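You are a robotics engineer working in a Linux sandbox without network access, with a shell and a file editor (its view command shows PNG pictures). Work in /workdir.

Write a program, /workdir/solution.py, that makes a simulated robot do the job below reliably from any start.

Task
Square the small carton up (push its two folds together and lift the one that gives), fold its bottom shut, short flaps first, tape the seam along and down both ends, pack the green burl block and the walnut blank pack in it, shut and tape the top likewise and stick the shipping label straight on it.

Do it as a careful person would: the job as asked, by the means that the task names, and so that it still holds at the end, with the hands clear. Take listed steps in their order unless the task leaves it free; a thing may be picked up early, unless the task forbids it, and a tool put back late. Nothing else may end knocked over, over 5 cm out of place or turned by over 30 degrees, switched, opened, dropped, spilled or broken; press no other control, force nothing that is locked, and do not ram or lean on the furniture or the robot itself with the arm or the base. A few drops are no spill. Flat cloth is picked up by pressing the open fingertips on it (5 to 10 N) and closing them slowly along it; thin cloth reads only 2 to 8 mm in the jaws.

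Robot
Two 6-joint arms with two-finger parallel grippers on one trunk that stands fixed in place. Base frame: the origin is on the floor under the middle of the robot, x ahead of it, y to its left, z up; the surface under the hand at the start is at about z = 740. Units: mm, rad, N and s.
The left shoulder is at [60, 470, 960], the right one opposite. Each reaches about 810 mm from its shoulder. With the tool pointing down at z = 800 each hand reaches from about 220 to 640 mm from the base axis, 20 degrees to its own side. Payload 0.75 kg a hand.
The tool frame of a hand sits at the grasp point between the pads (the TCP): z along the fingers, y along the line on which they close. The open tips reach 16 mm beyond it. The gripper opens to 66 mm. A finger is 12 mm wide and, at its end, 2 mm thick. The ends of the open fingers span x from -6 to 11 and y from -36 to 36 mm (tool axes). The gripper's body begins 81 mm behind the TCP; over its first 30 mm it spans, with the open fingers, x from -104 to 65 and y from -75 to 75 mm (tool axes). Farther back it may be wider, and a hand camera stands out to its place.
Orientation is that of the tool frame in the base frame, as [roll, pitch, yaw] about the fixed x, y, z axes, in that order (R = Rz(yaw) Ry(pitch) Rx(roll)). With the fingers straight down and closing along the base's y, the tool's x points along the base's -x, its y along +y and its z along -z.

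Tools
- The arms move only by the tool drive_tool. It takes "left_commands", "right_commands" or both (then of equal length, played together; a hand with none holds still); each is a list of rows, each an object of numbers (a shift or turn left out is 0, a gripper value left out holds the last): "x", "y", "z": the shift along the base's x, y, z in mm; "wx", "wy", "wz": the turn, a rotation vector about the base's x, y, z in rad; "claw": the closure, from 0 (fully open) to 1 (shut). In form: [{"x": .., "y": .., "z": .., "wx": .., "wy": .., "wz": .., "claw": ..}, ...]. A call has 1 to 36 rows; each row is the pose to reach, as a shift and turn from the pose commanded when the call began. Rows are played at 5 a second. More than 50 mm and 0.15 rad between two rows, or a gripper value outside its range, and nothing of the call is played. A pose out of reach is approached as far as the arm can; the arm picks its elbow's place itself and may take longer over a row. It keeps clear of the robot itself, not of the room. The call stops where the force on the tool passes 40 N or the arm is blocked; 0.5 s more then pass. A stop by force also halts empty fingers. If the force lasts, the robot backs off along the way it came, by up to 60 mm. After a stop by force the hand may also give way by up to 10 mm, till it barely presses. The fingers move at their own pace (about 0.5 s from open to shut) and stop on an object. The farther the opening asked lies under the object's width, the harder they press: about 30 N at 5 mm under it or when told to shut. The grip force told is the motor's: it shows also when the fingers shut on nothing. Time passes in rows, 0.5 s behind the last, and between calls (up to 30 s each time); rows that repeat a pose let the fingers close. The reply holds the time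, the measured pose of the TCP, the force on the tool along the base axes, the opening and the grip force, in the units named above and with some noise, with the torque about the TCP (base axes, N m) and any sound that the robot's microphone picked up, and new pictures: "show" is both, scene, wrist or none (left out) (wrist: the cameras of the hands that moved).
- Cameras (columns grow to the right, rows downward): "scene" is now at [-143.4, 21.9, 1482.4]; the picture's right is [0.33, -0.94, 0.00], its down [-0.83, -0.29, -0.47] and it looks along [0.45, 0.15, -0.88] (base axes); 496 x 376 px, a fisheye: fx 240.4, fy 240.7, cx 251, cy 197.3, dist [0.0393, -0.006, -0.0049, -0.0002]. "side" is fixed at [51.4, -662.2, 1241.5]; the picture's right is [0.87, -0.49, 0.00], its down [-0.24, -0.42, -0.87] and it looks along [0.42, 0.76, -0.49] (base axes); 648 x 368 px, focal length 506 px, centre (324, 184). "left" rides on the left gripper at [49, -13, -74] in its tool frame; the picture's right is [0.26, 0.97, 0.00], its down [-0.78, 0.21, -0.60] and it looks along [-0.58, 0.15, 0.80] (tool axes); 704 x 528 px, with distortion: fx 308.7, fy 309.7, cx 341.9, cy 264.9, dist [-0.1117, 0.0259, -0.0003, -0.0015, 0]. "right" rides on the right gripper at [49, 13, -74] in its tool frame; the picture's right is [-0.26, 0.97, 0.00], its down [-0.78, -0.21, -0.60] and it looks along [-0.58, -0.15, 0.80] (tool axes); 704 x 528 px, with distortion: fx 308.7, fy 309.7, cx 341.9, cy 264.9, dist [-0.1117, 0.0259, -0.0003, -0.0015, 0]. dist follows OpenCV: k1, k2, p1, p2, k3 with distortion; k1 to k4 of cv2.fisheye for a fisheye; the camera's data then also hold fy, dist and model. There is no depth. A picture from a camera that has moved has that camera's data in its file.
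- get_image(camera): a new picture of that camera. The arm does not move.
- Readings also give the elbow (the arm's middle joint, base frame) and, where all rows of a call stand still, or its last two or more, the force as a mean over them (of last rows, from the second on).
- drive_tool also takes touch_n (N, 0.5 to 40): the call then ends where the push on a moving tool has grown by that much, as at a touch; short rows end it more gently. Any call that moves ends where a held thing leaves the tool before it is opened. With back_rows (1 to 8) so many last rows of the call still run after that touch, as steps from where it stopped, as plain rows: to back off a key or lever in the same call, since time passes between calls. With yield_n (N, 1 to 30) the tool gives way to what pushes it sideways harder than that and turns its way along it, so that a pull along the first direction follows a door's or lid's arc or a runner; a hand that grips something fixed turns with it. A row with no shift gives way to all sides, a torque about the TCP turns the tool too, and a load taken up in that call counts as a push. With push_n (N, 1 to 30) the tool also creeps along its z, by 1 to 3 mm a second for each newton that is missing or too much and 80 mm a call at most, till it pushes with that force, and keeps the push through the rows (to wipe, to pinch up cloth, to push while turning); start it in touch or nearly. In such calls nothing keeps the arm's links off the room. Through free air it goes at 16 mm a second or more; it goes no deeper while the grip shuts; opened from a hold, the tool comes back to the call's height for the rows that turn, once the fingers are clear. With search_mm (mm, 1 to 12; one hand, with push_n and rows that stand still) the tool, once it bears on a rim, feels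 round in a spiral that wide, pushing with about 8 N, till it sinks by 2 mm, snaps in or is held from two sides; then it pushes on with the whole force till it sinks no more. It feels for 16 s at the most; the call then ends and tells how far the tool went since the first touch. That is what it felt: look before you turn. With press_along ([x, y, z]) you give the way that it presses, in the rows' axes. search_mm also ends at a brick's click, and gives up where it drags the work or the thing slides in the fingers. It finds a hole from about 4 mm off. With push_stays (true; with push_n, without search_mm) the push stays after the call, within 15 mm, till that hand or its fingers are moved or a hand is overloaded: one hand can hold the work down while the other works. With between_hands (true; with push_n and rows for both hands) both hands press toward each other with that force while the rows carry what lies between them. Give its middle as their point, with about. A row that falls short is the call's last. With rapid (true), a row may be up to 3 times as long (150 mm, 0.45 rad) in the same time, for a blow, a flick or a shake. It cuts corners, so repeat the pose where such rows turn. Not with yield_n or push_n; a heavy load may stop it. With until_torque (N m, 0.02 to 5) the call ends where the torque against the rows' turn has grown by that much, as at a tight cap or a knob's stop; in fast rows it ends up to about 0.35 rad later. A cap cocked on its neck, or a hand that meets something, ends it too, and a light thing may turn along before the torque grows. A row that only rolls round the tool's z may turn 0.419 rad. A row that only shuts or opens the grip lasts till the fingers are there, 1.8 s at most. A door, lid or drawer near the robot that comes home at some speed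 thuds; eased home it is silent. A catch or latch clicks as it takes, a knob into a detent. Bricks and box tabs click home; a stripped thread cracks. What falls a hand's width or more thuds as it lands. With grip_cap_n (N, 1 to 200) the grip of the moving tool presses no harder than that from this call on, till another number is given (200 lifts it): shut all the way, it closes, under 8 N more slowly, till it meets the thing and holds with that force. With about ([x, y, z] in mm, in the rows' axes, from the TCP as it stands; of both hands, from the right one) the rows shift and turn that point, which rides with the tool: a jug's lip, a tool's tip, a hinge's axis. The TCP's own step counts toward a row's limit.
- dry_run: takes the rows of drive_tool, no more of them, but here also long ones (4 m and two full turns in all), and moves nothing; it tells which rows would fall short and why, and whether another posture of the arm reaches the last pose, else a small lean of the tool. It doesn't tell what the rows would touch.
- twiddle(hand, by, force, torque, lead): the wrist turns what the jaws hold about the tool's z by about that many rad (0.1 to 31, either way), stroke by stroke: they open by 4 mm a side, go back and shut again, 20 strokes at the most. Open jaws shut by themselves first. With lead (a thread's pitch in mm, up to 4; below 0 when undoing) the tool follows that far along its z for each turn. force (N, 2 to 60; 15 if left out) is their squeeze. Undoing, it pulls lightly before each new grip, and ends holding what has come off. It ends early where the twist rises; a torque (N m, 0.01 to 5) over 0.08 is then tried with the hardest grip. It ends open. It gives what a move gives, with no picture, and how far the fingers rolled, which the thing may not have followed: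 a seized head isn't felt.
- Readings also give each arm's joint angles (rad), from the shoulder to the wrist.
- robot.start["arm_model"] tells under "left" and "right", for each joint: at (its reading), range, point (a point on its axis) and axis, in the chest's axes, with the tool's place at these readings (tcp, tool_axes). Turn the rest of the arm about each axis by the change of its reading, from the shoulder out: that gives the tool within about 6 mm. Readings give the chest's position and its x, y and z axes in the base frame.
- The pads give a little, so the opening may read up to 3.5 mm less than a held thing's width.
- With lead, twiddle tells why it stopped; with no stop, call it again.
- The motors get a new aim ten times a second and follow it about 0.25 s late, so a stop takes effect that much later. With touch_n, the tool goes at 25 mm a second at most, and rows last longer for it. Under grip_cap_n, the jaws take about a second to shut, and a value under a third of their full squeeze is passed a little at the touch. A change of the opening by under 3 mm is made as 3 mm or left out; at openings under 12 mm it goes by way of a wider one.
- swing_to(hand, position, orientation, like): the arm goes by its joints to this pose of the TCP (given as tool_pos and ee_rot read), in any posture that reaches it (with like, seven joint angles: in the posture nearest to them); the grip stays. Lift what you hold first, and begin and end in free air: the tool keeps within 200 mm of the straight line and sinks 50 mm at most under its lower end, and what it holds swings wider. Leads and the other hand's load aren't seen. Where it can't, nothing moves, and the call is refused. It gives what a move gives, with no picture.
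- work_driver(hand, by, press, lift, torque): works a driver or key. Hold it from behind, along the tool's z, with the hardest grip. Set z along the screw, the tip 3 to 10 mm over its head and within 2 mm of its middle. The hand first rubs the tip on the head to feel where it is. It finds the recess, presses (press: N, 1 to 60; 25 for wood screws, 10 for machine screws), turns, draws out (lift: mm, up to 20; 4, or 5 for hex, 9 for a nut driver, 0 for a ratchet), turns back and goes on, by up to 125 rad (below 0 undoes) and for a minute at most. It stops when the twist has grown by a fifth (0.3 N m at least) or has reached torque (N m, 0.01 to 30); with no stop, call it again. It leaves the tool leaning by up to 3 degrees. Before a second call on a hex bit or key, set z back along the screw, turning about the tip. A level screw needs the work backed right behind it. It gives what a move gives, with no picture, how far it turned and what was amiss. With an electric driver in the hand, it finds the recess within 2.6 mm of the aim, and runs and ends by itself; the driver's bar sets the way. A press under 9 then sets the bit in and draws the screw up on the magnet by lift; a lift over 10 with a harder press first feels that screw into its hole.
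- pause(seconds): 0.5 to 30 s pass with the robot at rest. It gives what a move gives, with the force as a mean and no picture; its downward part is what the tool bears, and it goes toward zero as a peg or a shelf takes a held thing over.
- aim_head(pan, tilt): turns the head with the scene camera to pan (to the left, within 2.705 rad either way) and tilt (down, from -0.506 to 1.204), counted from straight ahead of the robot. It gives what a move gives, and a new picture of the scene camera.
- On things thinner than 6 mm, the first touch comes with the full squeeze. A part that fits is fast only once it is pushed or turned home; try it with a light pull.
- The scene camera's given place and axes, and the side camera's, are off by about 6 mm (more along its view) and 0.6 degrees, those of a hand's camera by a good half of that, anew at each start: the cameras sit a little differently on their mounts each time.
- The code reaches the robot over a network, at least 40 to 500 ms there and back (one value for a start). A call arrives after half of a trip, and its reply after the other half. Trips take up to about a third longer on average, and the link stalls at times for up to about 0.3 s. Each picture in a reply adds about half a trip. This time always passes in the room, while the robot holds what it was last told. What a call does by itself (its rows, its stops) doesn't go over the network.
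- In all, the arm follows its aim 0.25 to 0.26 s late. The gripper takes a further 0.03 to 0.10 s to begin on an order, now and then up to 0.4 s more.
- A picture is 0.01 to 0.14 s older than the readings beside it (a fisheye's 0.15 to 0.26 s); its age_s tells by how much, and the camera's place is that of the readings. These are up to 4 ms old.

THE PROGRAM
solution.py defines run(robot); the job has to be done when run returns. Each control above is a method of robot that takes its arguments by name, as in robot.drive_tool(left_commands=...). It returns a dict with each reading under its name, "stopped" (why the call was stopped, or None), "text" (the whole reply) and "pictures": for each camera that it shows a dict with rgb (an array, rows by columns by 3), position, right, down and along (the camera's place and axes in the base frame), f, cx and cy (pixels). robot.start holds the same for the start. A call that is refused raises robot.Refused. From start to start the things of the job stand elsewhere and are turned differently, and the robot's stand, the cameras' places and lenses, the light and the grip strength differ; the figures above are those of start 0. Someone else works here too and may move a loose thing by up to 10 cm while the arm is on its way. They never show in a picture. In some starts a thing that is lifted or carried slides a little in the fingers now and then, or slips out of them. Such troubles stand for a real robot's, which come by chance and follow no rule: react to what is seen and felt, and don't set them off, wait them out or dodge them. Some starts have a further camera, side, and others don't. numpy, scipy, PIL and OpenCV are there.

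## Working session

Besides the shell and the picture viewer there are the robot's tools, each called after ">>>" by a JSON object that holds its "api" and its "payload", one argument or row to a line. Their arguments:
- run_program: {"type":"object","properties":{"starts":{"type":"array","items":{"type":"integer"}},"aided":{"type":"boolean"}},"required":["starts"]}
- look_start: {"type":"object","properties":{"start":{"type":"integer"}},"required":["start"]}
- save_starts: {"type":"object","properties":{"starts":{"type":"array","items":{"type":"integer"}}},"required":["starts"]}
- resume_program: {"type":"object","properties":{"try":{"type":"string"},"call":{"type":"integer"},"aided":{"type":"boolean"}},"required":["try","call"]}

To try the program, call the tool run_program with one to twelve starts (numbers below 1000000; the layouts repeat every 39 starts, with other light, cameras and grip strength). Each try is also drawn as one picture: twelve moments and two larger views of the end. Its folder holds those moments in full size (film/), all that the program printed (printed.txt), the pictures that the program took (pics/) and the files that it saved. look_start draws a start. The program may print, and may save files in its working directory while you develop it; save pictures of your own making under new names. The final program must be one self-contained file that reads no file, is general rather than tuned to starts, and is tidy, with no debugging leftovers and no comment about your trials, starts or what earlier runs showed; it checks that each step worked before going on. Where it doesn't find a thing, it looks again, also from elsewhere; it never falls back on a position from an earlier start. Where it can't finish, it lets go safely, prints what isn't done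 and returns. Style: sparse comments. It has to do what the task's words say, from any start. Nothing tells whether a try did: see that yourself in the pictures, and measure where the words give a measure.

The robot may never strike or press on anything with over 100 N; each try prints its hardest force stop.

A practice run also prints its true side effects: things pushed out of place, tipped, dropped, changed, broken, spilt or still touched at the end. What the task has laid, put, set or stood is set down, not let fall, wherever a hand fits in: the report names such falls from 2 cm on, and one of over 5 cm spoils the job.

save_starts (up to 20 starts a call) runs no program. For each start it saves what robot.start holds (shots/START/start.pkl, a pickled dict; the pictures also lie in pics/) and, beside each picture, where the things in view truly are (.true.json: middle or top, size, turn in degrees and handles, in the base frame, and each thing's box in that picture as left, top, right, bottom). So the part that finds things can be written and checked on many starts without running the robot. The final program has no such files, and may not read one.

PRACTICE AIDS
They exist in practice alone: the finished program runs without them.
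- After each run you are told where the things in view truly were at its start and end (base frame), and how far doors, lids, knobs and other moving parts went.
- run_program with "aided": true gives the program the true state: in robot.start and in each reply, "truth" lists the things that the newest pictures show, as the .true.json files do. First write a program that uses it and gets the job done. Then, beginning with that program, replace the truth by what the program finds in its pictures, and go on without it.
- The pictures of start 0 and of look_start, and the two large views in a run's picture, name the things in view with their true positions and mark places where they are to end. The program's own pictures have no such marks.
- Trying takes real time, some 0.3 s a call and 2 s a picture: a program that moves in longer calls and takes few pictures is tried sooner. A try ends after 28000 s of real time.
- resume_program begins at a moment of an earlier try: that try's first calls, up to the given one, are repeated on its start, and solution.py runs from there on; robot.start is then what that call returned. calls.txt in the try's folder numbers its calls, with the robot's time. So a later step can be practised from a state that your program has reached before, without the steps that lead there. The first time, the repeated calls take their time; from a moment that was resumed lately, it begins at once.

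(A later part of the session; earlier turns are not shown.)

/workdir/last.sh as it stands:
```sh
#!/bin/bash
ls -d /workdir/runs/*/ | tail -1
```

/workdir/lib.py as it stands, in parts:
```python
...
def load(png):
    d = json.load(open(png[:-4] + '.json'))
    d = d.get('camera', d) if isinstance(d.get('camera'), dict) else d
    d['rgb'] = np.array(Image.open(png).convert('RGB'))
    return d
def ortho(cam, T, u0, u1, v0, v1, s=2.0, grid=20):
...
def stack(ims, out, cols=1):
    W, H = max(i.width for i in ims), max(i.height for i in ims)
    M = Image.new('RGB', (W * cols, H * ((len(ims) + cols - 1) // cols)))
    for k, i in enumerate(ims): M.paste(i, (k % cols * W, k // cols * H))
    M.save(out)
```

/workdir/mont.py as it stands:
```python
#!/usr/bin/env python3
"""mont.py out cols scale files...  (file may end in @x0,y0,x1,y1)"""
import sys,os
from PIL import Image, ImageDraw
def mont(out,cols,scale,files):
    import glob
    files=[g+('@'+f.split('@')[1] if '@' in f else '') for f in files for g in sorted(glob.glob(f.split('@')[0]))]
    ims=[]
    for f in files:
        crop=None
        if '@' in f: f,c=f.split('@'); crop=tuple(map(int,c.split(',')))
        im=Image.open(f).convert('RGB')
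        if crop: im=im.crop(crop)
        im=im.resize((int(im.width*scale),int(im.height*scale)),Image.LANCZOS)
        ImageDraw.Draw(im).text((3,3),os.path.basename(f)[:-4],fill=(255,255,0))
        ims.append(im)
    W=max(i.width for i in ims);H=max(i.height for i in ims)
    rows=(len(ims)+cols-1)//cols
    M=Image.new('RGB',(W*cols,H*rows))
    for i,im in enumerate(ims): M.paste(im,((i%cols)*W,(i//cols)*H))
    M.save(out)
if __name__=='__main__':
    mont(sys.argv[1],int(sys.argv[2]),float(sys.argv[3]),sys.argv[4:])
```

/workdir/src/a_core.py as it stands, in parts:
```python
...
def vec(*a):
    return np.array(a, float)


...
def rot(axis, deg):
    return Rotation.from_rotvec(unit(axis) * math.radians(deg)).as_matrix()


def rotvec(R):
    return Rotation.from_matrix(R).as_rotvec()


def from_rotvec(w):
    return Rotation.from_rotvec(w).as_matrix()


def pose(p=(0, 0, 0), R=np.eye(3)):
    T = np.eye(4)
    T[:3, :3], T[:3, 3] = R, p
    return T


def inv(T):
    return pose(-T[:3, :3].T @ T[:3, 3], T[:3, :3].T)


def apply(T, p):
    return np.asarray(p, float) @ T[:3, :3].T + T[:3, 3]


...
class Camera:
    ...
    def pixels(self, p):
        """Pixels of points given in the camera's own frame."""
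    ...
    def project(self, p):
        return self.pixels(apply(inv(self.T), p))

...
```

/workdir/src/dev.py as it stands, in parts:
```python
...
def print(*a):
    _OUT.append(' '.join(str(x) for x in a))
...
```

View /workdir/v/a.png

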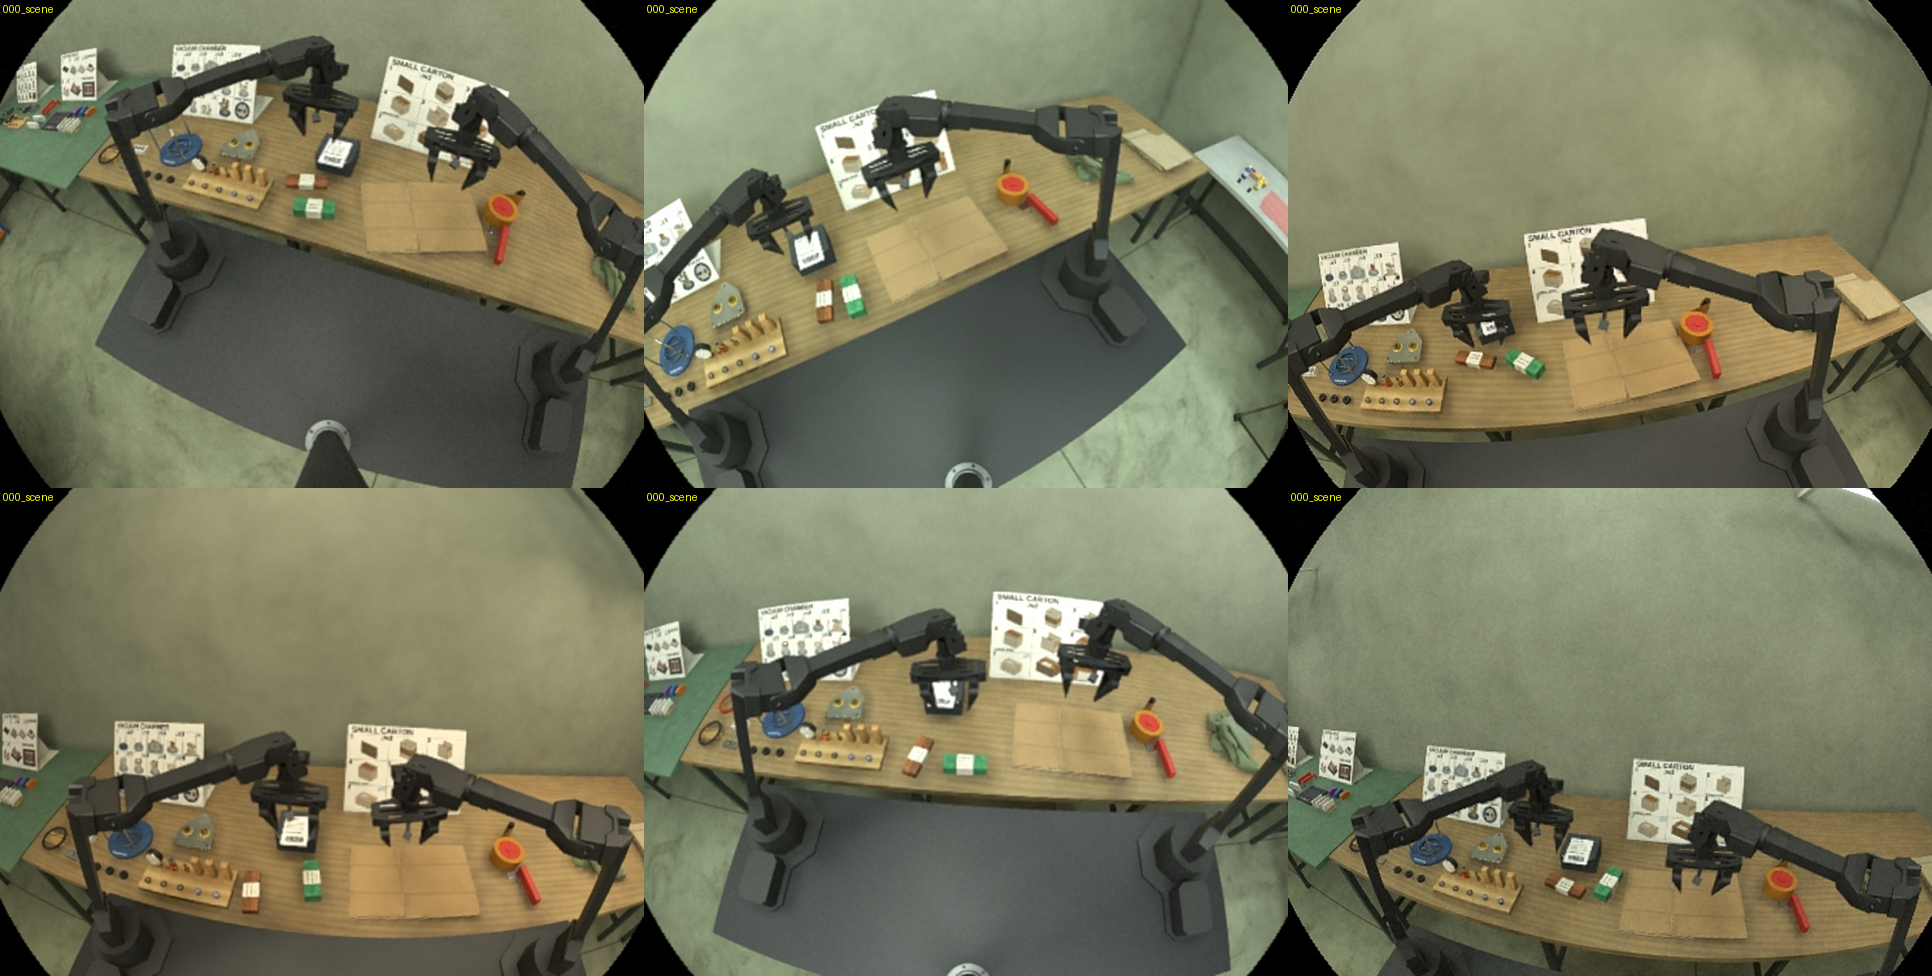

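```bash
cd /workdir && python3 -c "
import json;d=json.load(open('runs/064_start32/pics/286_scene.json'));print(d)"; python3 mont.py v/a.png 4 3 "runs/064_start32/pics/2[89]*scene.png@200,130,360,290" "runs/064_start32/pics/3[2-7][046]*scene.png@200,130,360,290"
```

```text
{'position': [-131.4, -31.9, 1499.4], 'right': [-0.3888, -0.9213, 0.0], 'down': [-0.6925, 0.2923, -0.6595], 'along': [0.6076, -0.2564, -0.7517], 'f': 240.4, 'cx': 251.0, 'cy': 197.3, 'fy': 240.7, 'dist': [0.0393, -0.006, -0.0049, -0.0002], 'model': 'fisheye', 'age_s': 0.204}
```

View /workdir/v/a.png

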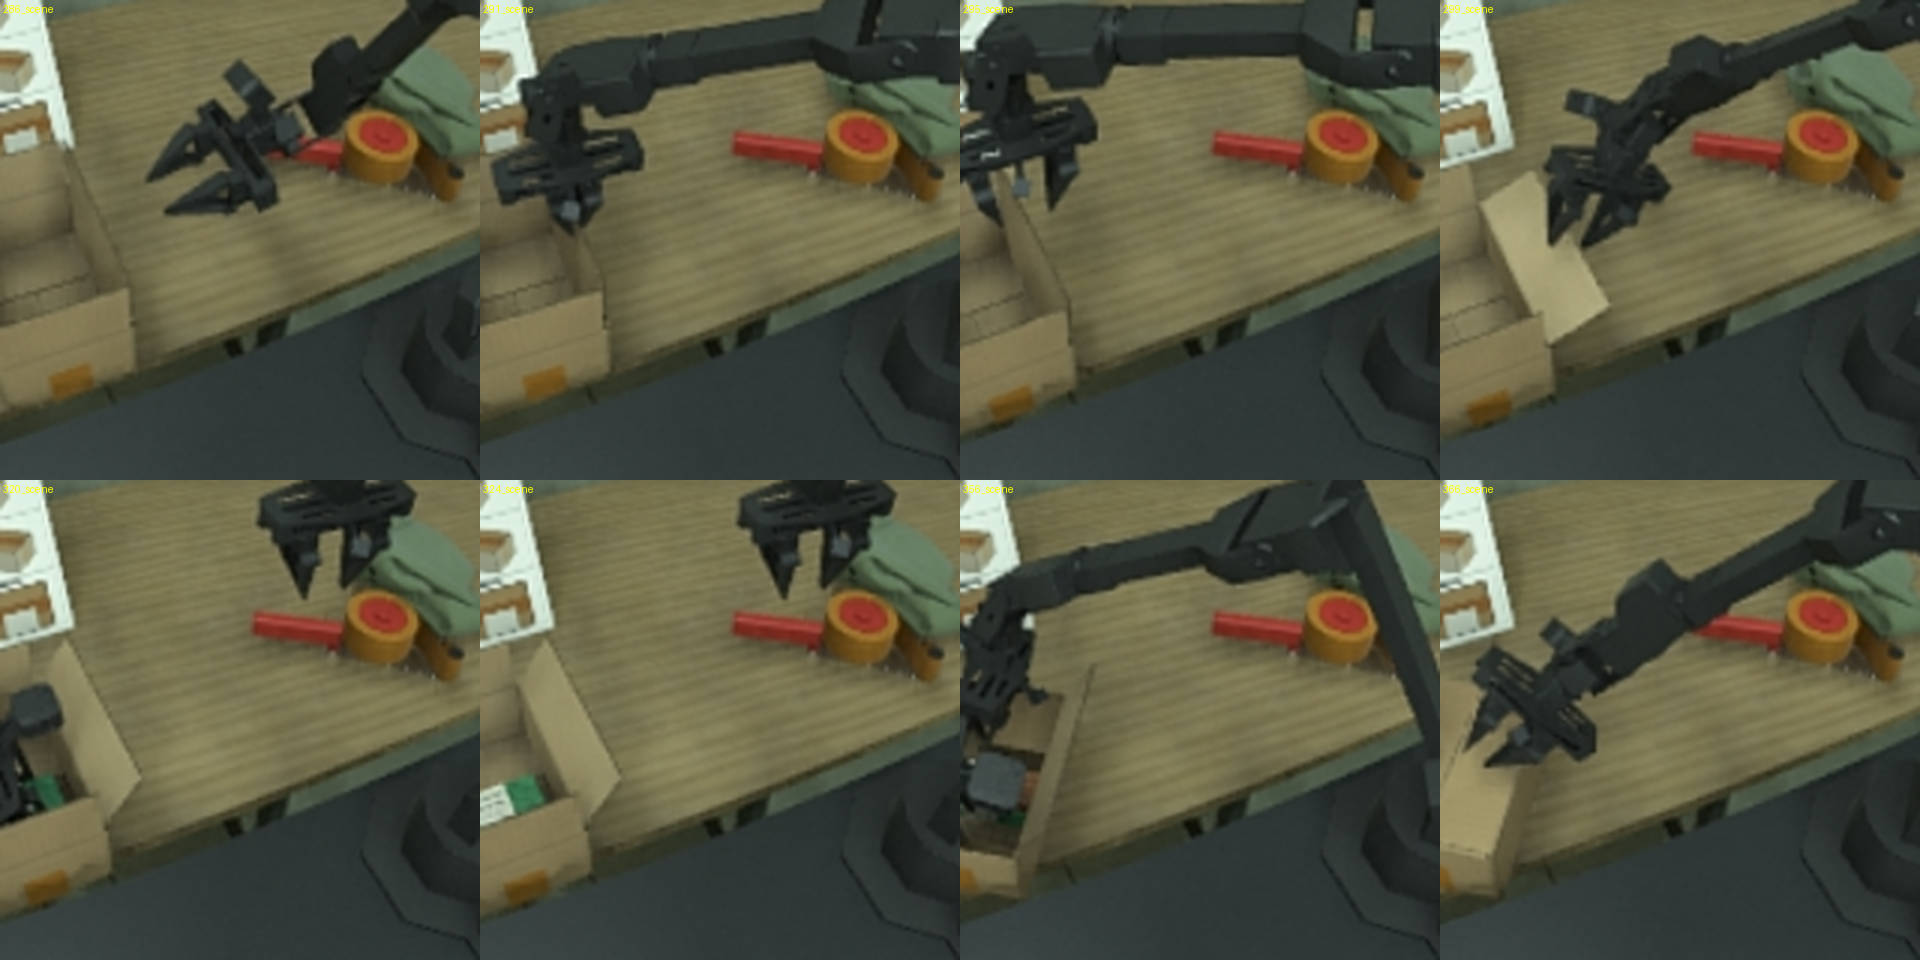

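```bash
cd /workdir && cat > tab2.py <<'E'
import json,glob,collections
for s in range(39):
    T={}
    for f in glob.glob(f'shots/{s}/pics/*.true.json'):
        d=json.load(open(f))
        d=d if isinstance(d,list) else d.get('things',d.get('truth',d))
        for t in d: T[t['name']]=t
    def f(n):
        t=T.get(n)
        return '%4d %4d y%4d'%(t['centre'][0],t['centre'][1],t['yaw']) if t else '      -       '
    cl=[n for n in T if 'cloth' in n or 'rag' in n]
    print(s,'C',f('small carton'),'G',f('red tape gun'),'cloth',f(cl[0]) if cl else '-', T[cl[0]]['size'] if cl else '','leaf',f('carton leaflet'),'kit',f('fittings board'))
    if s==1: print(list(T))
E
python3 tab2.py; cat ex/h8.py ex/i1.py ex/h5.py ex/h4.py; cat lg.py
```

```text
0 C  427   -8 y -70 G       -        cloth -  leaf       -        kit       -       
1 C  395 -135 y -90 G       -        cloth -  leaf       -        kit       -       
['small carton', 'green burl block', 'small carton inside', 'walnut blank pack', 'shipping label', 'label feeder', 'maple pen blank', 'small carton left bottom flap', 'small carton front bottom flap', 'small carton left wall', 'blue sealing ring', 'small carton back bottom flap', 'small carton back wall', 'small carton left top flap']
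2 C  420  -85 y -86 G       -        cloth -  leaf       -        kit       -       
3 C  395 -135 y -90 G       -        cloth -  leaf       -        kit       -       
4 C  470 -192 y -94 G       -        cloth -  leaf       -        kit       -       
5 C  495  -35 y -90 G       -        cloth -  leaf       -        kit       -       
6 C       -        G       -        cloth -  leaf       -        kit       -       
7 C  406 -130 y-115 G       -        cloth -  leaf       -        kit       -       
8 C  445  -85 y -90 G       -        cloth -  leaf       -        kit       -       
9 C  465 -133 y-106 G       -        cloth -  leaf       -        kit       -       
10 C  498 -180 y -91 G       -        cloth -  leaf       -        kit       -       
11 C  423 -108 y -76 G       -        cloth -  leaf       -        kit  365  440 y -90
12 C  465  -68 y-110 G       -        cloth -  leaf       -        kit       -       
13 C  438  -68 y -87 G       -        cloth -  leaf       -        kit       -       
14 C  455  -50 y -66 G       -        cloth -  leaf       -        kit       -       
15 C  433  -90 y -91 G       -        cloth -  leaf       -        kit       -       
16 C  518  -27 y -91 G       -        cloth -  leaf       -        kit       -       
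17 C  397 -158 y -63 G       -        cloth -  leaf       -        kit       -       
18 C  420  -44 y -97 G       -        cloth -  leaf       -        kit       -       
19 C  418 -161 y -90 G       -        cloth -  leaf       -        kit       -       
20 C  322   -3 y -88 G       -        cloth -  leaf       -        kit       -       
21 C  489  -68 y -92 G       -        cloth -  leaf       -        kit       -       
22 C  474 -217 y-130 G       -        cloth -  leaf       -        kit       -       
23 C  369  -76 y -73 G       -        cloth -  leaf       -        kit       -       
24 C  406  -51 y -52 G       -        cloth -  leaf       -        kit       -       
25 C  374 -125 y -85 G       -        cloth -  leaf       -        kit       -       
26 C  369 -158 y -76 G       -        cloth -  leaf  701 -161 y -82 kit       -       
27 C  442  -94 y-116 G       -        cloth -  leaf       -        kit       -       
28 C  445 -135 y -90 G       -        cloth -  leaf       -        kit       -       
29 C  403  -51 y -85 G       -        cloth -  leaf       -        kit       -       
30 C  407 -281 y -82 G       -        cloth -  leaf       -        kit       -       
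31 C  397  -76 y -73 G       -        cloth -  leaf       -        kit       -       
32 C  417  -20 y -84 G       -        cloth -  leaf       -        kit       -       
33 C  447 -105 y -76 G       -        cloth -  leaf       -        kit       -       
34 C  415 -138 y -77 G       -        cloth -  leaf       -        kit       -       
35 C       -        G       -        cloth -  leaf       -        kit       -       
36 C  482  -85 y -98 G       -        cloth -  leaf       -        kit       -       
37 C  464 -100 y-104 G       -        cloth -  leaf       -        kit       -       
38 C  438  -95 y -91 G       -        cloth -  leaf       -        kit       -       
def experiment(rig):
    L, R = rig.left, rig.right
    sync(rig, L); sync(rig, R)
    rig.go(L, shifted(L.goal, 60 * Y + 90 * Z))
    rig.go(R, shifted(R.goal, -20 * Y + 90 * Z))
    F, ang = seen(rig, 'stood')
    fold_short_flaps(rig, rim(F, Y))
    F, ang = seen(rig, 'shorts', ('scene', 'side'))
    rig.go(L, shifted(L.goal, 160 * Y + 20 * Z))
    rig.go(R, shifted(R.goal, 40 * Z))
    A = rim(F, -Y)
    swivel(rig, A, pose((350, -120, A[2, 3])))
    F, ang = seen(rig, 'yawed')
    fold_long_flaps(rig, rim(F))
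def experiment(rig):
    L, R = rig.left, rig.right
    sync(rig, L); sync(rig, R)
    F, ang = seen(rig, 'stood')
    for target, r, hold in ((142, 44, 0), (142, 44, 15), (160, 50, 2), (175, 50, 10)):
        B = rim(F, Y)
        steps = ((65, 50, 10, 24), (100, 46, 0, 24), (120, 44, 0, 20), (142, 44, 0, 16), (target, r, 0, 10), (100, 46, 0, 24), (40, 70, 0, 24))
        paths = flap_paths(rig, B, steps, 36, shift=8)
        rig.push({a: p[:5] for a, p in paths.items()}, speed=80, hold=hold)
        snap(rig, 'peak %d %d' % (target, hold), ('scene',))
        rig.push({a: p[5:] for a, p in paths.items()})
        F, ang = true_box(rig)
    rig.call('pause', seconds=20)
    true_box(rig)
def experiment(rig):
    L, R = rig.left, rig.right
    sync(rig, L); sync(rig, R)
    F, ang = seen(rig, 'rest')
    tumble(rig, shifted(level(F), 8 * Z), pose((378, -110, TABLE + DEEP / 2 + FLAP)), LONG + 2 * CARD, TABLE + 172)
    seen(rig, 'stood', ('scene', 'side'))
def experiment(rig):
    L, R = rig.left, rig.right
    sync(rig, L); sync(rig, R)
    C = flat_frame(rig)
    F, ang = true_box(rig)
    C = flat_frame(rig)
    rig.go(R, fork(C, ang, back=30), fork(C, ang), speed=80)
    rig.push({R: [fork(C, ang)]}, efforts={R: -10 * Z})
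    rig.push({R: [fork(C, 90)]}, efforts={R: 7 * C[:3, 1] - 20 * Z}, speed=40)
    overbend(rig, C, 146)
    F, ang = seen(rig, 'rest')
    tumble(rig, level(F), LONG + 2 * CARD, pose((370, -130, TABLE + DEEP / 2 + FLAP)), TABLE + 165)
    seen(rig, 'stood', ('scene', 'side'))
import pickle,sys,subprocess,numpy as np
d=subprocess.getoutput('./last.sh') if len(sys.argv)<4 else sys.argv[3]
for e in pickle.load(open(d+'/log.pkl','rb')):
    r=e['reply']
    if int(sys.argv[1])<=e['n']<=int(sys.argv[2]) and e['name']!='get_image':
        f=lambda k:str(np.round(r[k]).astype(int).tolist()).replace(',','')
        print(e['n'],e['name'][:5],'L',f('left_tool_pos'),f('left_contact_force'),'R',f('right_tool_pos'),f('right_contact_force'),(r.get('stopped') or '')[:30])
```

```bash
cd /workdir && cat > q1.py <<'E'
from lib import *
ims=[]
for f in ['shots/0/pics/000_scene.png','shots/1/pics/000_scene.png','shots/3/pics/000_scene.png','shots/7/pics/000_scene.png','runs/064_start32/pics/314_scene.png','runs/064_start32/pics/356_scene.png']:
    c=Camera(load(f)); u,v=c.project(vec(400,-60,780)).astype(int)
    a=c.rgb[max(v-60,0):v+60,max(u-100,0):u+100].astype(float)+4
    l=np.log(a); k=l[...,0]-1.6*l[...,1]+0.6*l[...,2]; k2=l[...,0]-l[...,1]
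    def g(k): 
        m=np.median(k[40:,:]); return np.repeat(np.clip(128+(k-m)*1200,0,255)[...,None],3,2).astype(np.uint8)
    ims+=[Image.fromarray(x).resize((600,360),Image.BICUBIC) for x in (a.astype(np.uint8),g(k),g(k2))]
stack(ims,'v/a.png',3)
E
python3 q1.py
```

```text
(no output)
```

View /workdir/v/a.png

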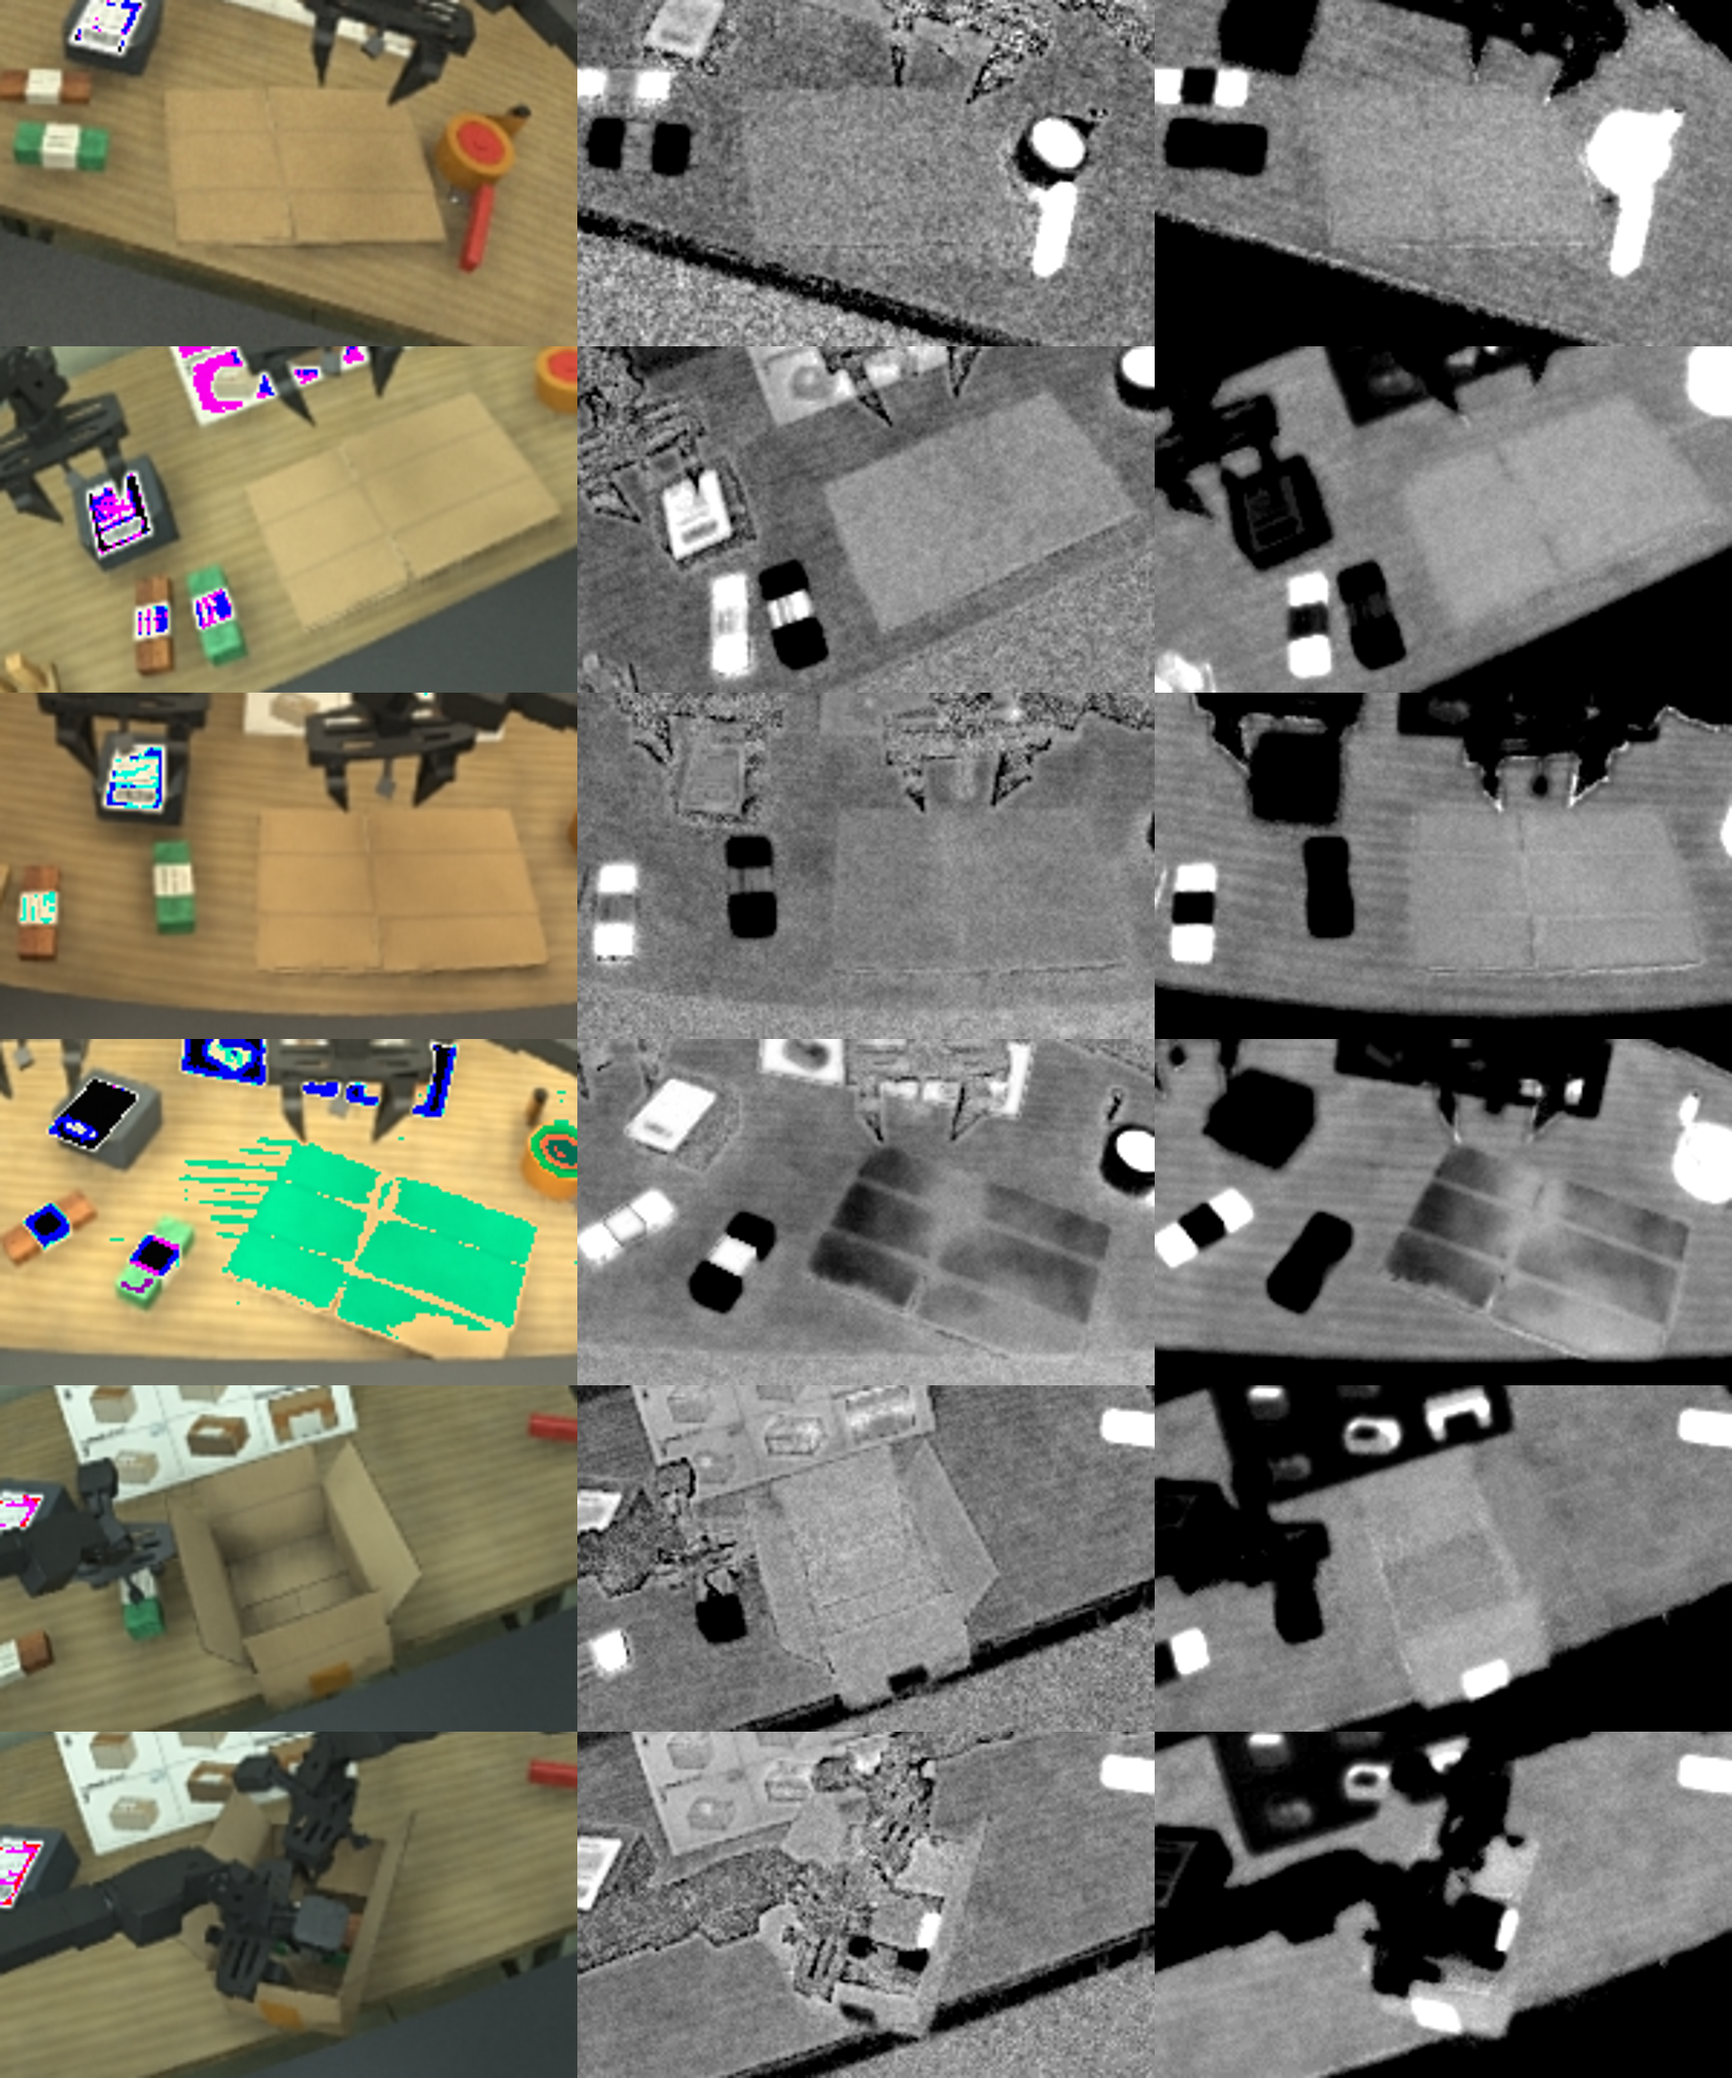

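```bash
cd /workdir && python3 -c "
import json
for c in ('scene','left','right'):
    d=json.load(open('shots/1/pics/000_%s.true.json'%c)); print(c,type(d), len(d))
    d=d if isinstance(d,list) else d
    print(json.dumps(d)[:900])
"
```

```text
scene <class 'dict'> 2
{"time_s": 0.0, "things": [{"name": "small carton", "centre": [395.0, -135.0, 742.0], "size": [220.0, 101.0, 4.0], "yaw": -90.0, "tilt": 0, "foot_top_z": [740.0, 743.0]}, {"name": "green burl block", "centre": [335.0, 65.0, 757.0], "size": [120.0, 45.0, 34.0], "yaw": -4.0, "tilt": 0, "foot_top_z": [740.0, 774.0], "box": [150, 210, 173, 247]}, {"name": "small carton inside", "top": [350.0, -135.0, 818.0], "size": [208.0, 138.0], "yaw": -90.0}, {"name": "walnut blank pack", "centre": [363.0, 146.0, 751.0], "size": [130.0, 44.0, 22.0], "yaw": -14.0, "tilt": 0, "foot_top_z": [740.0, 762.0], "box": [132, 214, 148, 250]}, {"name": "shipping label", "centre": [505.0, 140.0, 815.0], "size": [76.0, 114.0, 0.0], "yaw": -90.0, "tilt": 0, "foot_top_z": [814.0, 816.0], "box": [116, 178, 139, 208]}, {"name": "label feeder", "centre": [531.0, 140.0, 777.0], "size": [120.0, 118.0, 75.0], "yaw": -90.0, "
left <class 'dict'> 2
{"time_s": 0.0, "things": [{"name": "small carton", "centre": [395.0, -135.0, 742.0], "size": [220.0, 101.0, 4.0], "yaw": -90.0, "tilt": 0, "foot_top_z": [740.0, 743.0], "box": [139, -15, 163, 108]}, {"name": "green burl block", "centre": [335.0, 65.0, 757.0], "size": [120.0, 45.0, 34.0], "yaw": -4.0, "tilt": 0, "foot_top_z": [740.0, 774.0], "box": [215, -20, 302, 88]}, {"name": "small carton inside", "top": [350.0, -135.0, 818.0], "size": [208.0, 138.0], "yaw": -90.0}, {"name": "walnut blank pack", "centre": [363.0, 146.0, 751.0], "size": [130.0, 44.0, 22.0], "yaw": -14.0, "tilt": 0, "foot_top_z":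 [740.0, 762.0], "box": [299, -20, 436, 146]}, {"name": "shipping label", "centre": [505.0, 140.0, 815.0], "size": [76.0, 114.0, 0.0], "yaw": -90.0, "tilt": 0, "foot_top_z": [814.0, 816.0], "box": [260, 172, 369, 290]}, {"name": "label feeder", "centre": [531.0, 140.0, 777.0], "size": [120.0, 1
right <class 'dict'> 2
{"time_s": 0.0, "things": [{"name": "small carton", "centre": [395.0, -135.0, 742.0], "size": [220.0, 101.0, 4.0], "yaw": -90.0, "tilt": 0, "foot_top_z": [740.0, 743.0]}, {"name": "green burl block", "centre": [335.0, 65.0, 757.0], "size": [120.0, 45.0, 34.0], "yaw": -4.0, "tilt": 0, "foot_top_z": [740.0, 774.0], "box": [512, -1, 610, 150]}, {"name": "small carton inside", "top": [350.0, -135.0, 818.0], "size": [208.0, 138.0], "yaw": -90.0}, {"name": "walnut blank pack", "centre": [363.0, 146.0, 751.0], "size": [130.0, 44.0, 22.0], "yaw": -14.0, "tilt": 0, "foot_top_z": [740.0, 762.0], "box": [568, 13, 695, 162]}, {"name": "shipping label", "centre": [505.0, 140.0, 815.0], "size": [76.0, 114.0, 0.0], "yaw": -90.0, "tilt": 0, "foot_top_z": [814.0, 816.0], "box": [617, 183, 680, 204]}, {"name": "label feeder", "centre": [531.0, 140.0, 777.0], "size": [120.0, 118.0, 75.0], "yaw": -90.0, "ti
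```

```bash
cd /workdir && cat >> lib.py <<'E'
def corners(t):
    s=np.array(t['size'])/2
    return apply(pose(t['centre'],rot(Z,t['yaw'])),[s*(a,b,c) for a in (1,-1) for b in (1,-1) for c in (1,-1)])
def pnp(cam,things,prior=(10,0.05)):
    H,W=cam.rgb.shape[:2]
    use=[t for t in things if 'box' in t and len(t.get('size',[]))==3 and t.get('tilt',0)<3 and any(k in t['name'] for k in ('block','pack','label','flap','maple')) and t['size'][2]<80]
    if len(use)<3: return None
    P=np.array([corners(t) for t in use]); Bx=np.array([t['box'] for t in use],float)
    ok=(Bx>[2,2,2,2])&(Bx<[W-3,H-3,W-3,H-3])
    ok&=ok.all(1,keepdims=True)
    if ok.sum()<12: return None
    def T(x): return cam.T@pose(x[:3],from_rotvec(x[3:]))
    def res(x):
        p=cam.pixels(apply(inv(T(x)),P)); return (np.hstack([p.min(1),p.max(1)])-Bx)[ok]
    x=np.zeros(6)
    for sc in (10,3,0.7): x=least_squares(lambda x:np.r_[res(x),x[:3]/prior[0]*.3,x[3:]/prior[1]*.3],x,loss='cauchy',f_scale=sc,x_scale=[1,1,1,.003,.003,.003]).x
    return T(x),res(x)
E
cat > q2.py <<'E'
from lib import *
E=[]
for s in range(39):
    st=pickle.load(open(f'shots/{s}/start.pkl','rb'))
    out=str(s)
    for c in ('left','right'):
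        cam=Camera(load(f'shots/{s}/pics/000_{c}.png')); r=pnp(cam,json.load(open(f'shots/{s}/pics/000_{c}.true.json'))['things'])
        if r is None: out+=' | -'; continue
        D=r[0]@inv(cam.T); p=np.array(st[c+'_tool_pos'])
        good=(np.abs(r[1])<1.2).sum()
        out+=' | dp %s dw %s n %d/%d'%((apply(D,p)-p),np.degrees(rotvec(D[:3,:3])),good,len(r[1]))
        if good>=12: E.append(np.r_[apply(D,p)-p,np.degrees(rotvec(D[:3,:3]))])
    if s<14: print(out)
E=np.array(E); print(len(E),E.mean(0),E.std(0))
E
python3 q2.py
```

```text
0 | dp [ 2.3 -7.9 -6.9] dw [ 2.  -1.7 -2.2] n 13/16 | -
1 | - | dp [  75.5 -129.7 -194.2] dw [29.8  2.6 13.2] n 7/12
2 | dp [-3.7 -4.8  6.1] dw [-0.4 -1.9  0.4] n 12/16 | dp [-39.  -22.6  28. ] dw [-0.9 -4.2  1.1] n 6/16
3 | dp [-10.    2.2  -5.5] dw [-4.3 -2.5 -4. ] n 11/16 | -
4 | dp [-6.6  1.7  0.3] dw [-3.9  0.7  3.2] n 12/16 | -
5 | dp [ 2.3 -2.7 -1. ] dw [ 0.1 -1.3 -2.3] n 10/16 | -
6 | dp [-0.   6.2  0.7] dw [-0.2  0.7  1.4] n 11/12 | -
7 | dp [-6.3  4.1 -2.3] dw [-3.7 -1.8 -0.1] n 8/12 | -
8 | dp [-4.3 -3.1  2.4] dw [-0.8 -2.   1.8] n 8/12 | dp [-30.1 -19.3 -33.3] dw [ 4.7 -7.4  2.5] n 7/16
9 | dp [-0.9  0.8 -3. ] dw [-3.5 -2.   0.5] n 12/12 | -
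10 | dp [ 0.8 -1.9 -0.6] dw [ 1.4 -1.1  0.3] n 9/12 | dp [-230.4  -41.4   12.6] dw [  5.4 -19.7 -10.6] n 6/12
11 | - | -
12 | dp [-9.5 -4.5  5.4] dw [-3.5 -0.7 -0.5] n 11/16 | dp [  48.8  -60.8 -101.2] dw [24.   1.7 11.4] n 6/12
13 | dp [ 1.5 -0.3  4. ] dw [-4.5  2.6  0. ] n 12/12 | -
16 [ 0.3 -0.3  0.9 -0.9  0.1  0. ] [4.2 5.3 4.5 2.1 2.2 1.9]
```

```bash
cd /workdir && cat > q3.py <<'E'
from lib import *
acc=[]
for s in range(39):
    d=load(f'shots/{s}/pics/000_scene.png'); cam=Camera(d)
    st=pickle.load(open(f'shots/{s}/start.pkl','rb'))
    if s<39: print(s,st['head pan, tilt'],np.round(d['position']),'mean %.0f'%cam.rgb[cam.rgb.sum(2)>20].mean(), 'carton',cam.rgb[tuple(cam.project(vec(400,-150,745)).astype(int)[::-1])], st['chest position'], list(st['pictures']))
    im=np.array(ortho(cam,pose((0,0,820),rot(Z,-90)),-800,800,-500,400,s=1.0,grid=0)).astype(float)
    im[im.sum(2)<15]=np.nan; acc.append(im/np.nanmedian(im[50:120,600:1000])*120)
m=np.nan_to_num(np.nanmedian(acc,0)); Image.fromarray(np.clip(m*1.5,0,255).astype(np.uint8)).save('v/a.png')
E
python3 q3.py 2>/dev/null | cut -c1-130
```

```text
(no output)
```

View /workdir/v/a.png

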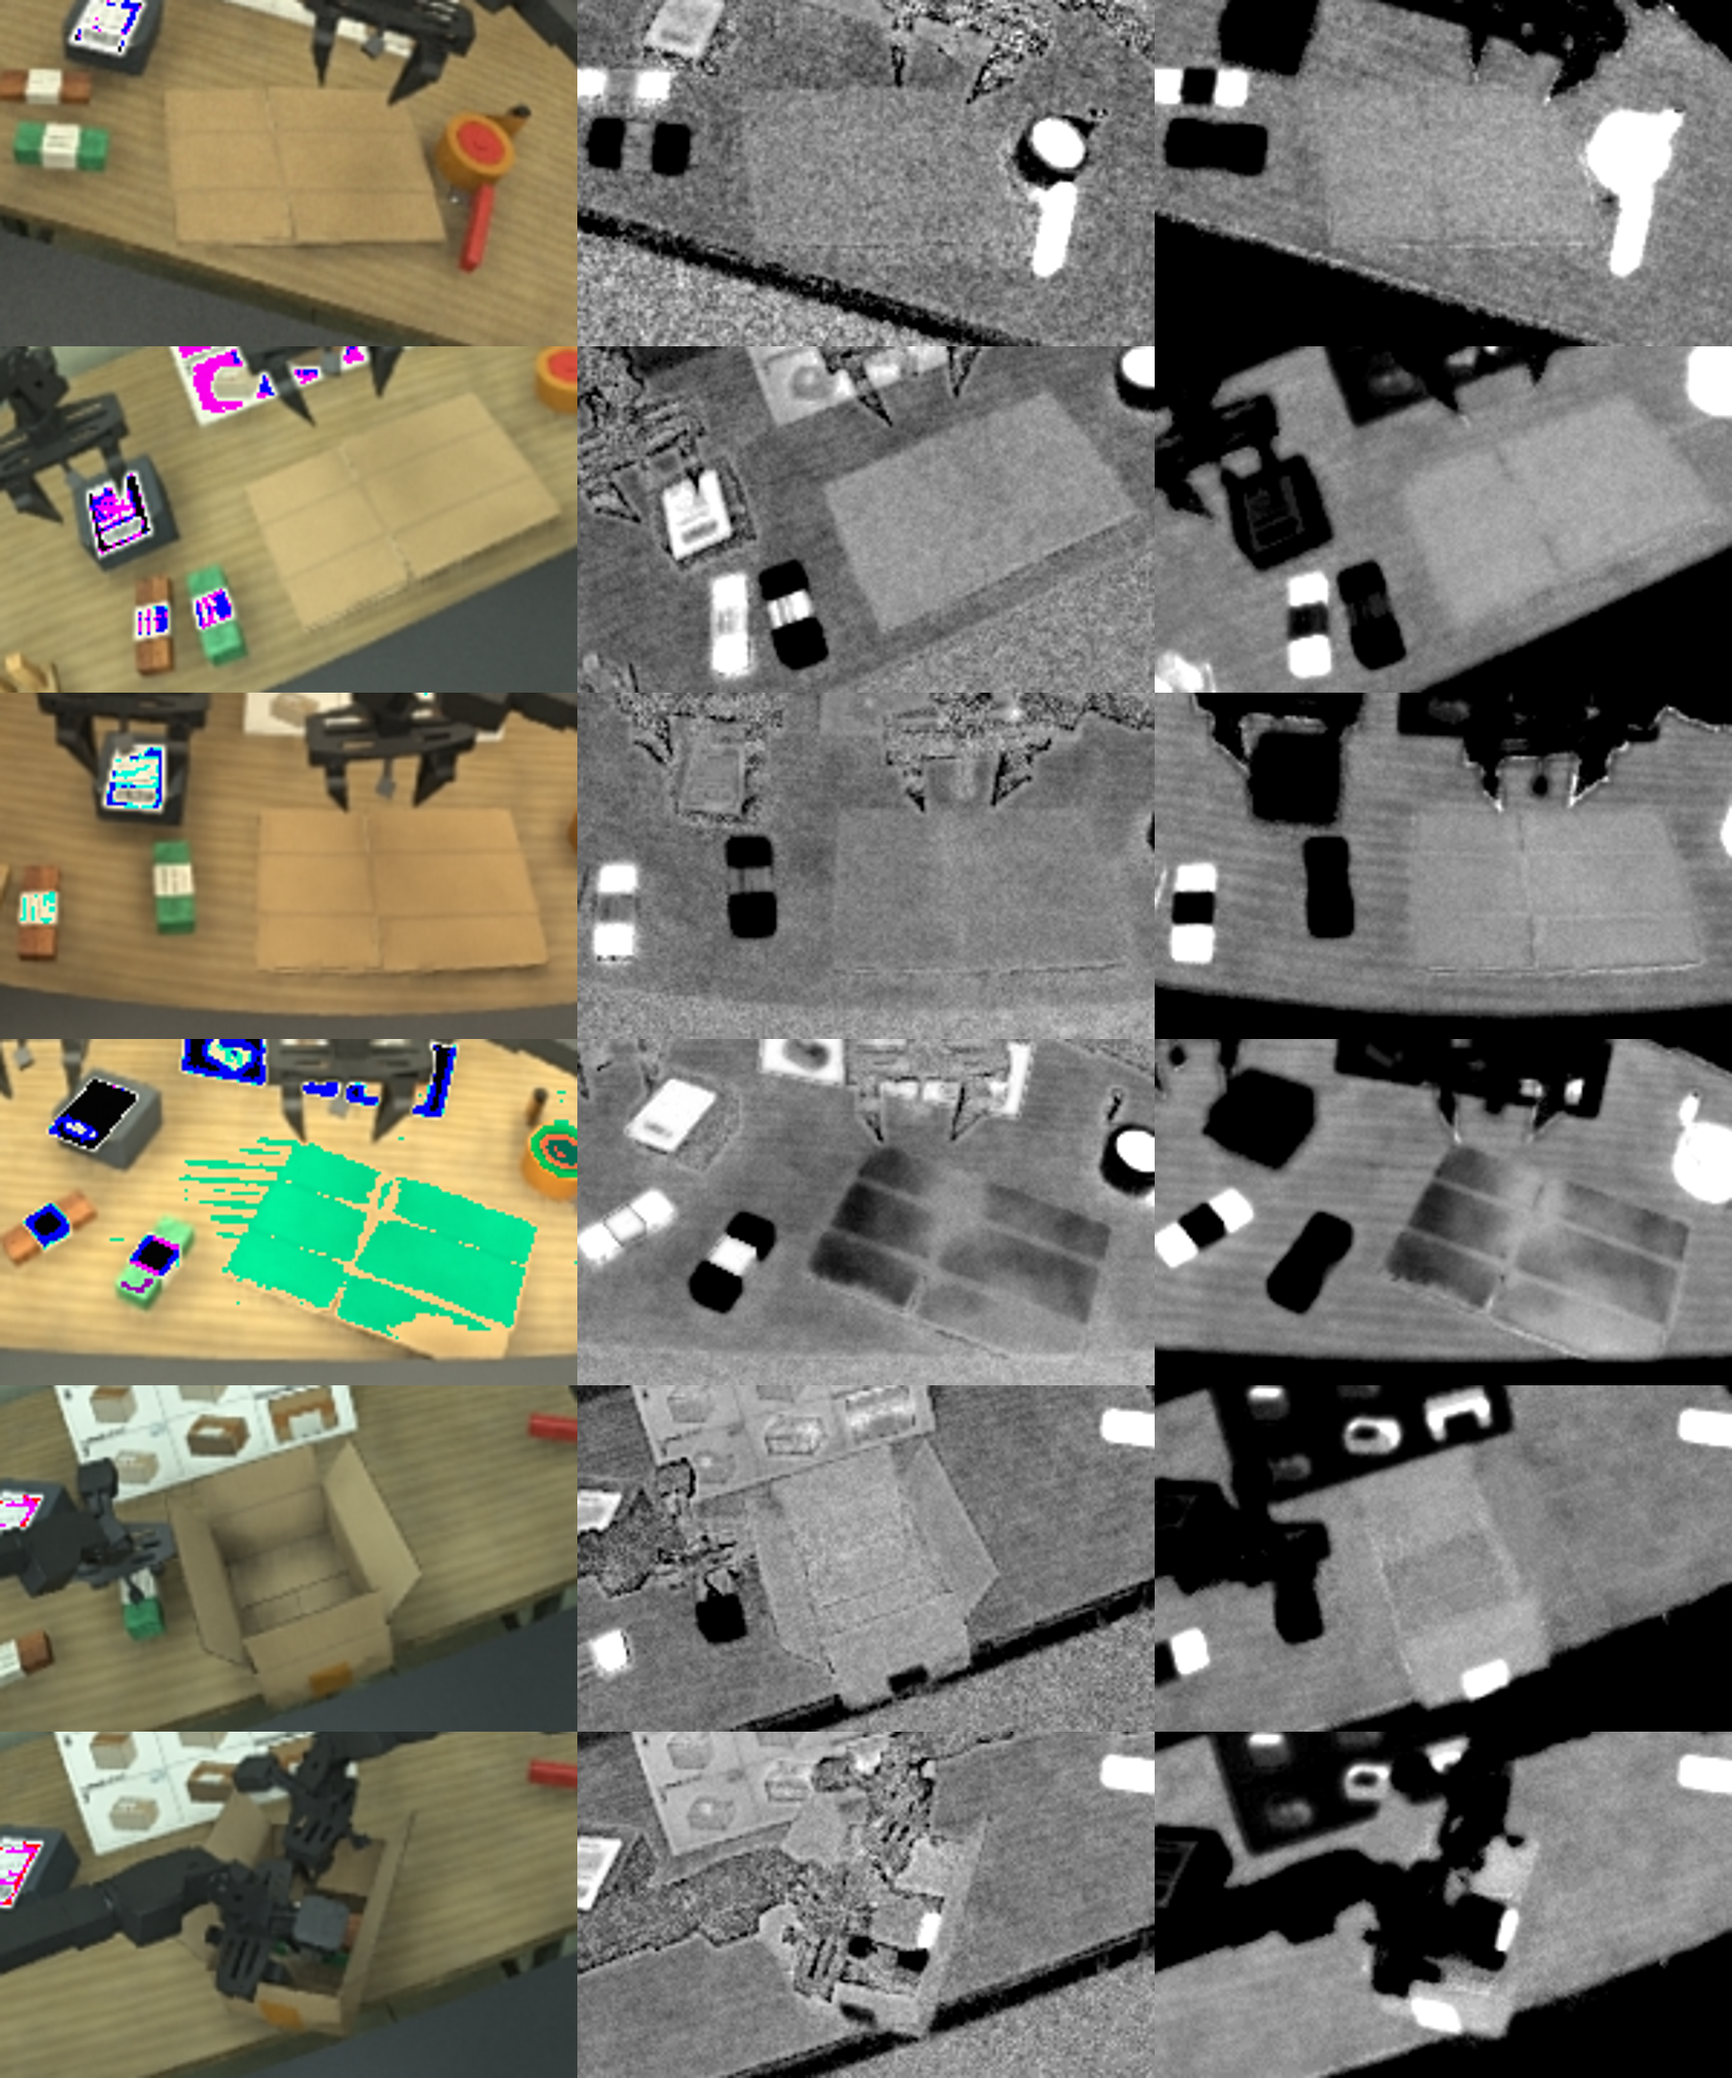

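```bash
cd /workdir && python3 -c "
import pickle;d=pickle.load(open('shots/1/start.pkl','rb'));print([k for k in d])"; sed -i "s/st\['head pan, tilt'\]/[v for k,v in st.items() if 'head' in k]/; s/st\['chest position'\], //" q3.py; python3 -W ignore q3.py | cut -c1-130
```

```text
['stopped', 'text', 'time_s', 'left_tool_pos', 'left_ee_rot', 'left_contact_force', 'left_moment', 'left_finger_gap', 'left_grasp_force', 'left_joint angles', 'left_elbow', 'right_tool_pos', 'right_ee_rot', 'right_contact_force', 'right_moment', 'right_finger_gap', 'right_grasp_force', 'right_joint angles', 'right_elbow', 'chest position', 'chest axes', 'head pan, tilt', 'pictures', 'arm_model']
```

```bash
cd /workdir && python3 -W ignore q3.py 2>&1 | tail -5; cat shots/0/pics/000_scene.json
```

```text
{"position": [-143.4, 21.9, 1482.4], "right": [0.3271, -0.945, 0.0], "down": [-0.8329, -0.2883, -0.4724], "along": [0.4464, 0.1545, -0.8814], "f": 240.4, "cx": 251.0, "cy": 197.3, "fy": 240.7, "dist": [0.0393, -0.006, -0.0049, -0.0002], "model": "fisheye", "age_s": 0.209}
```

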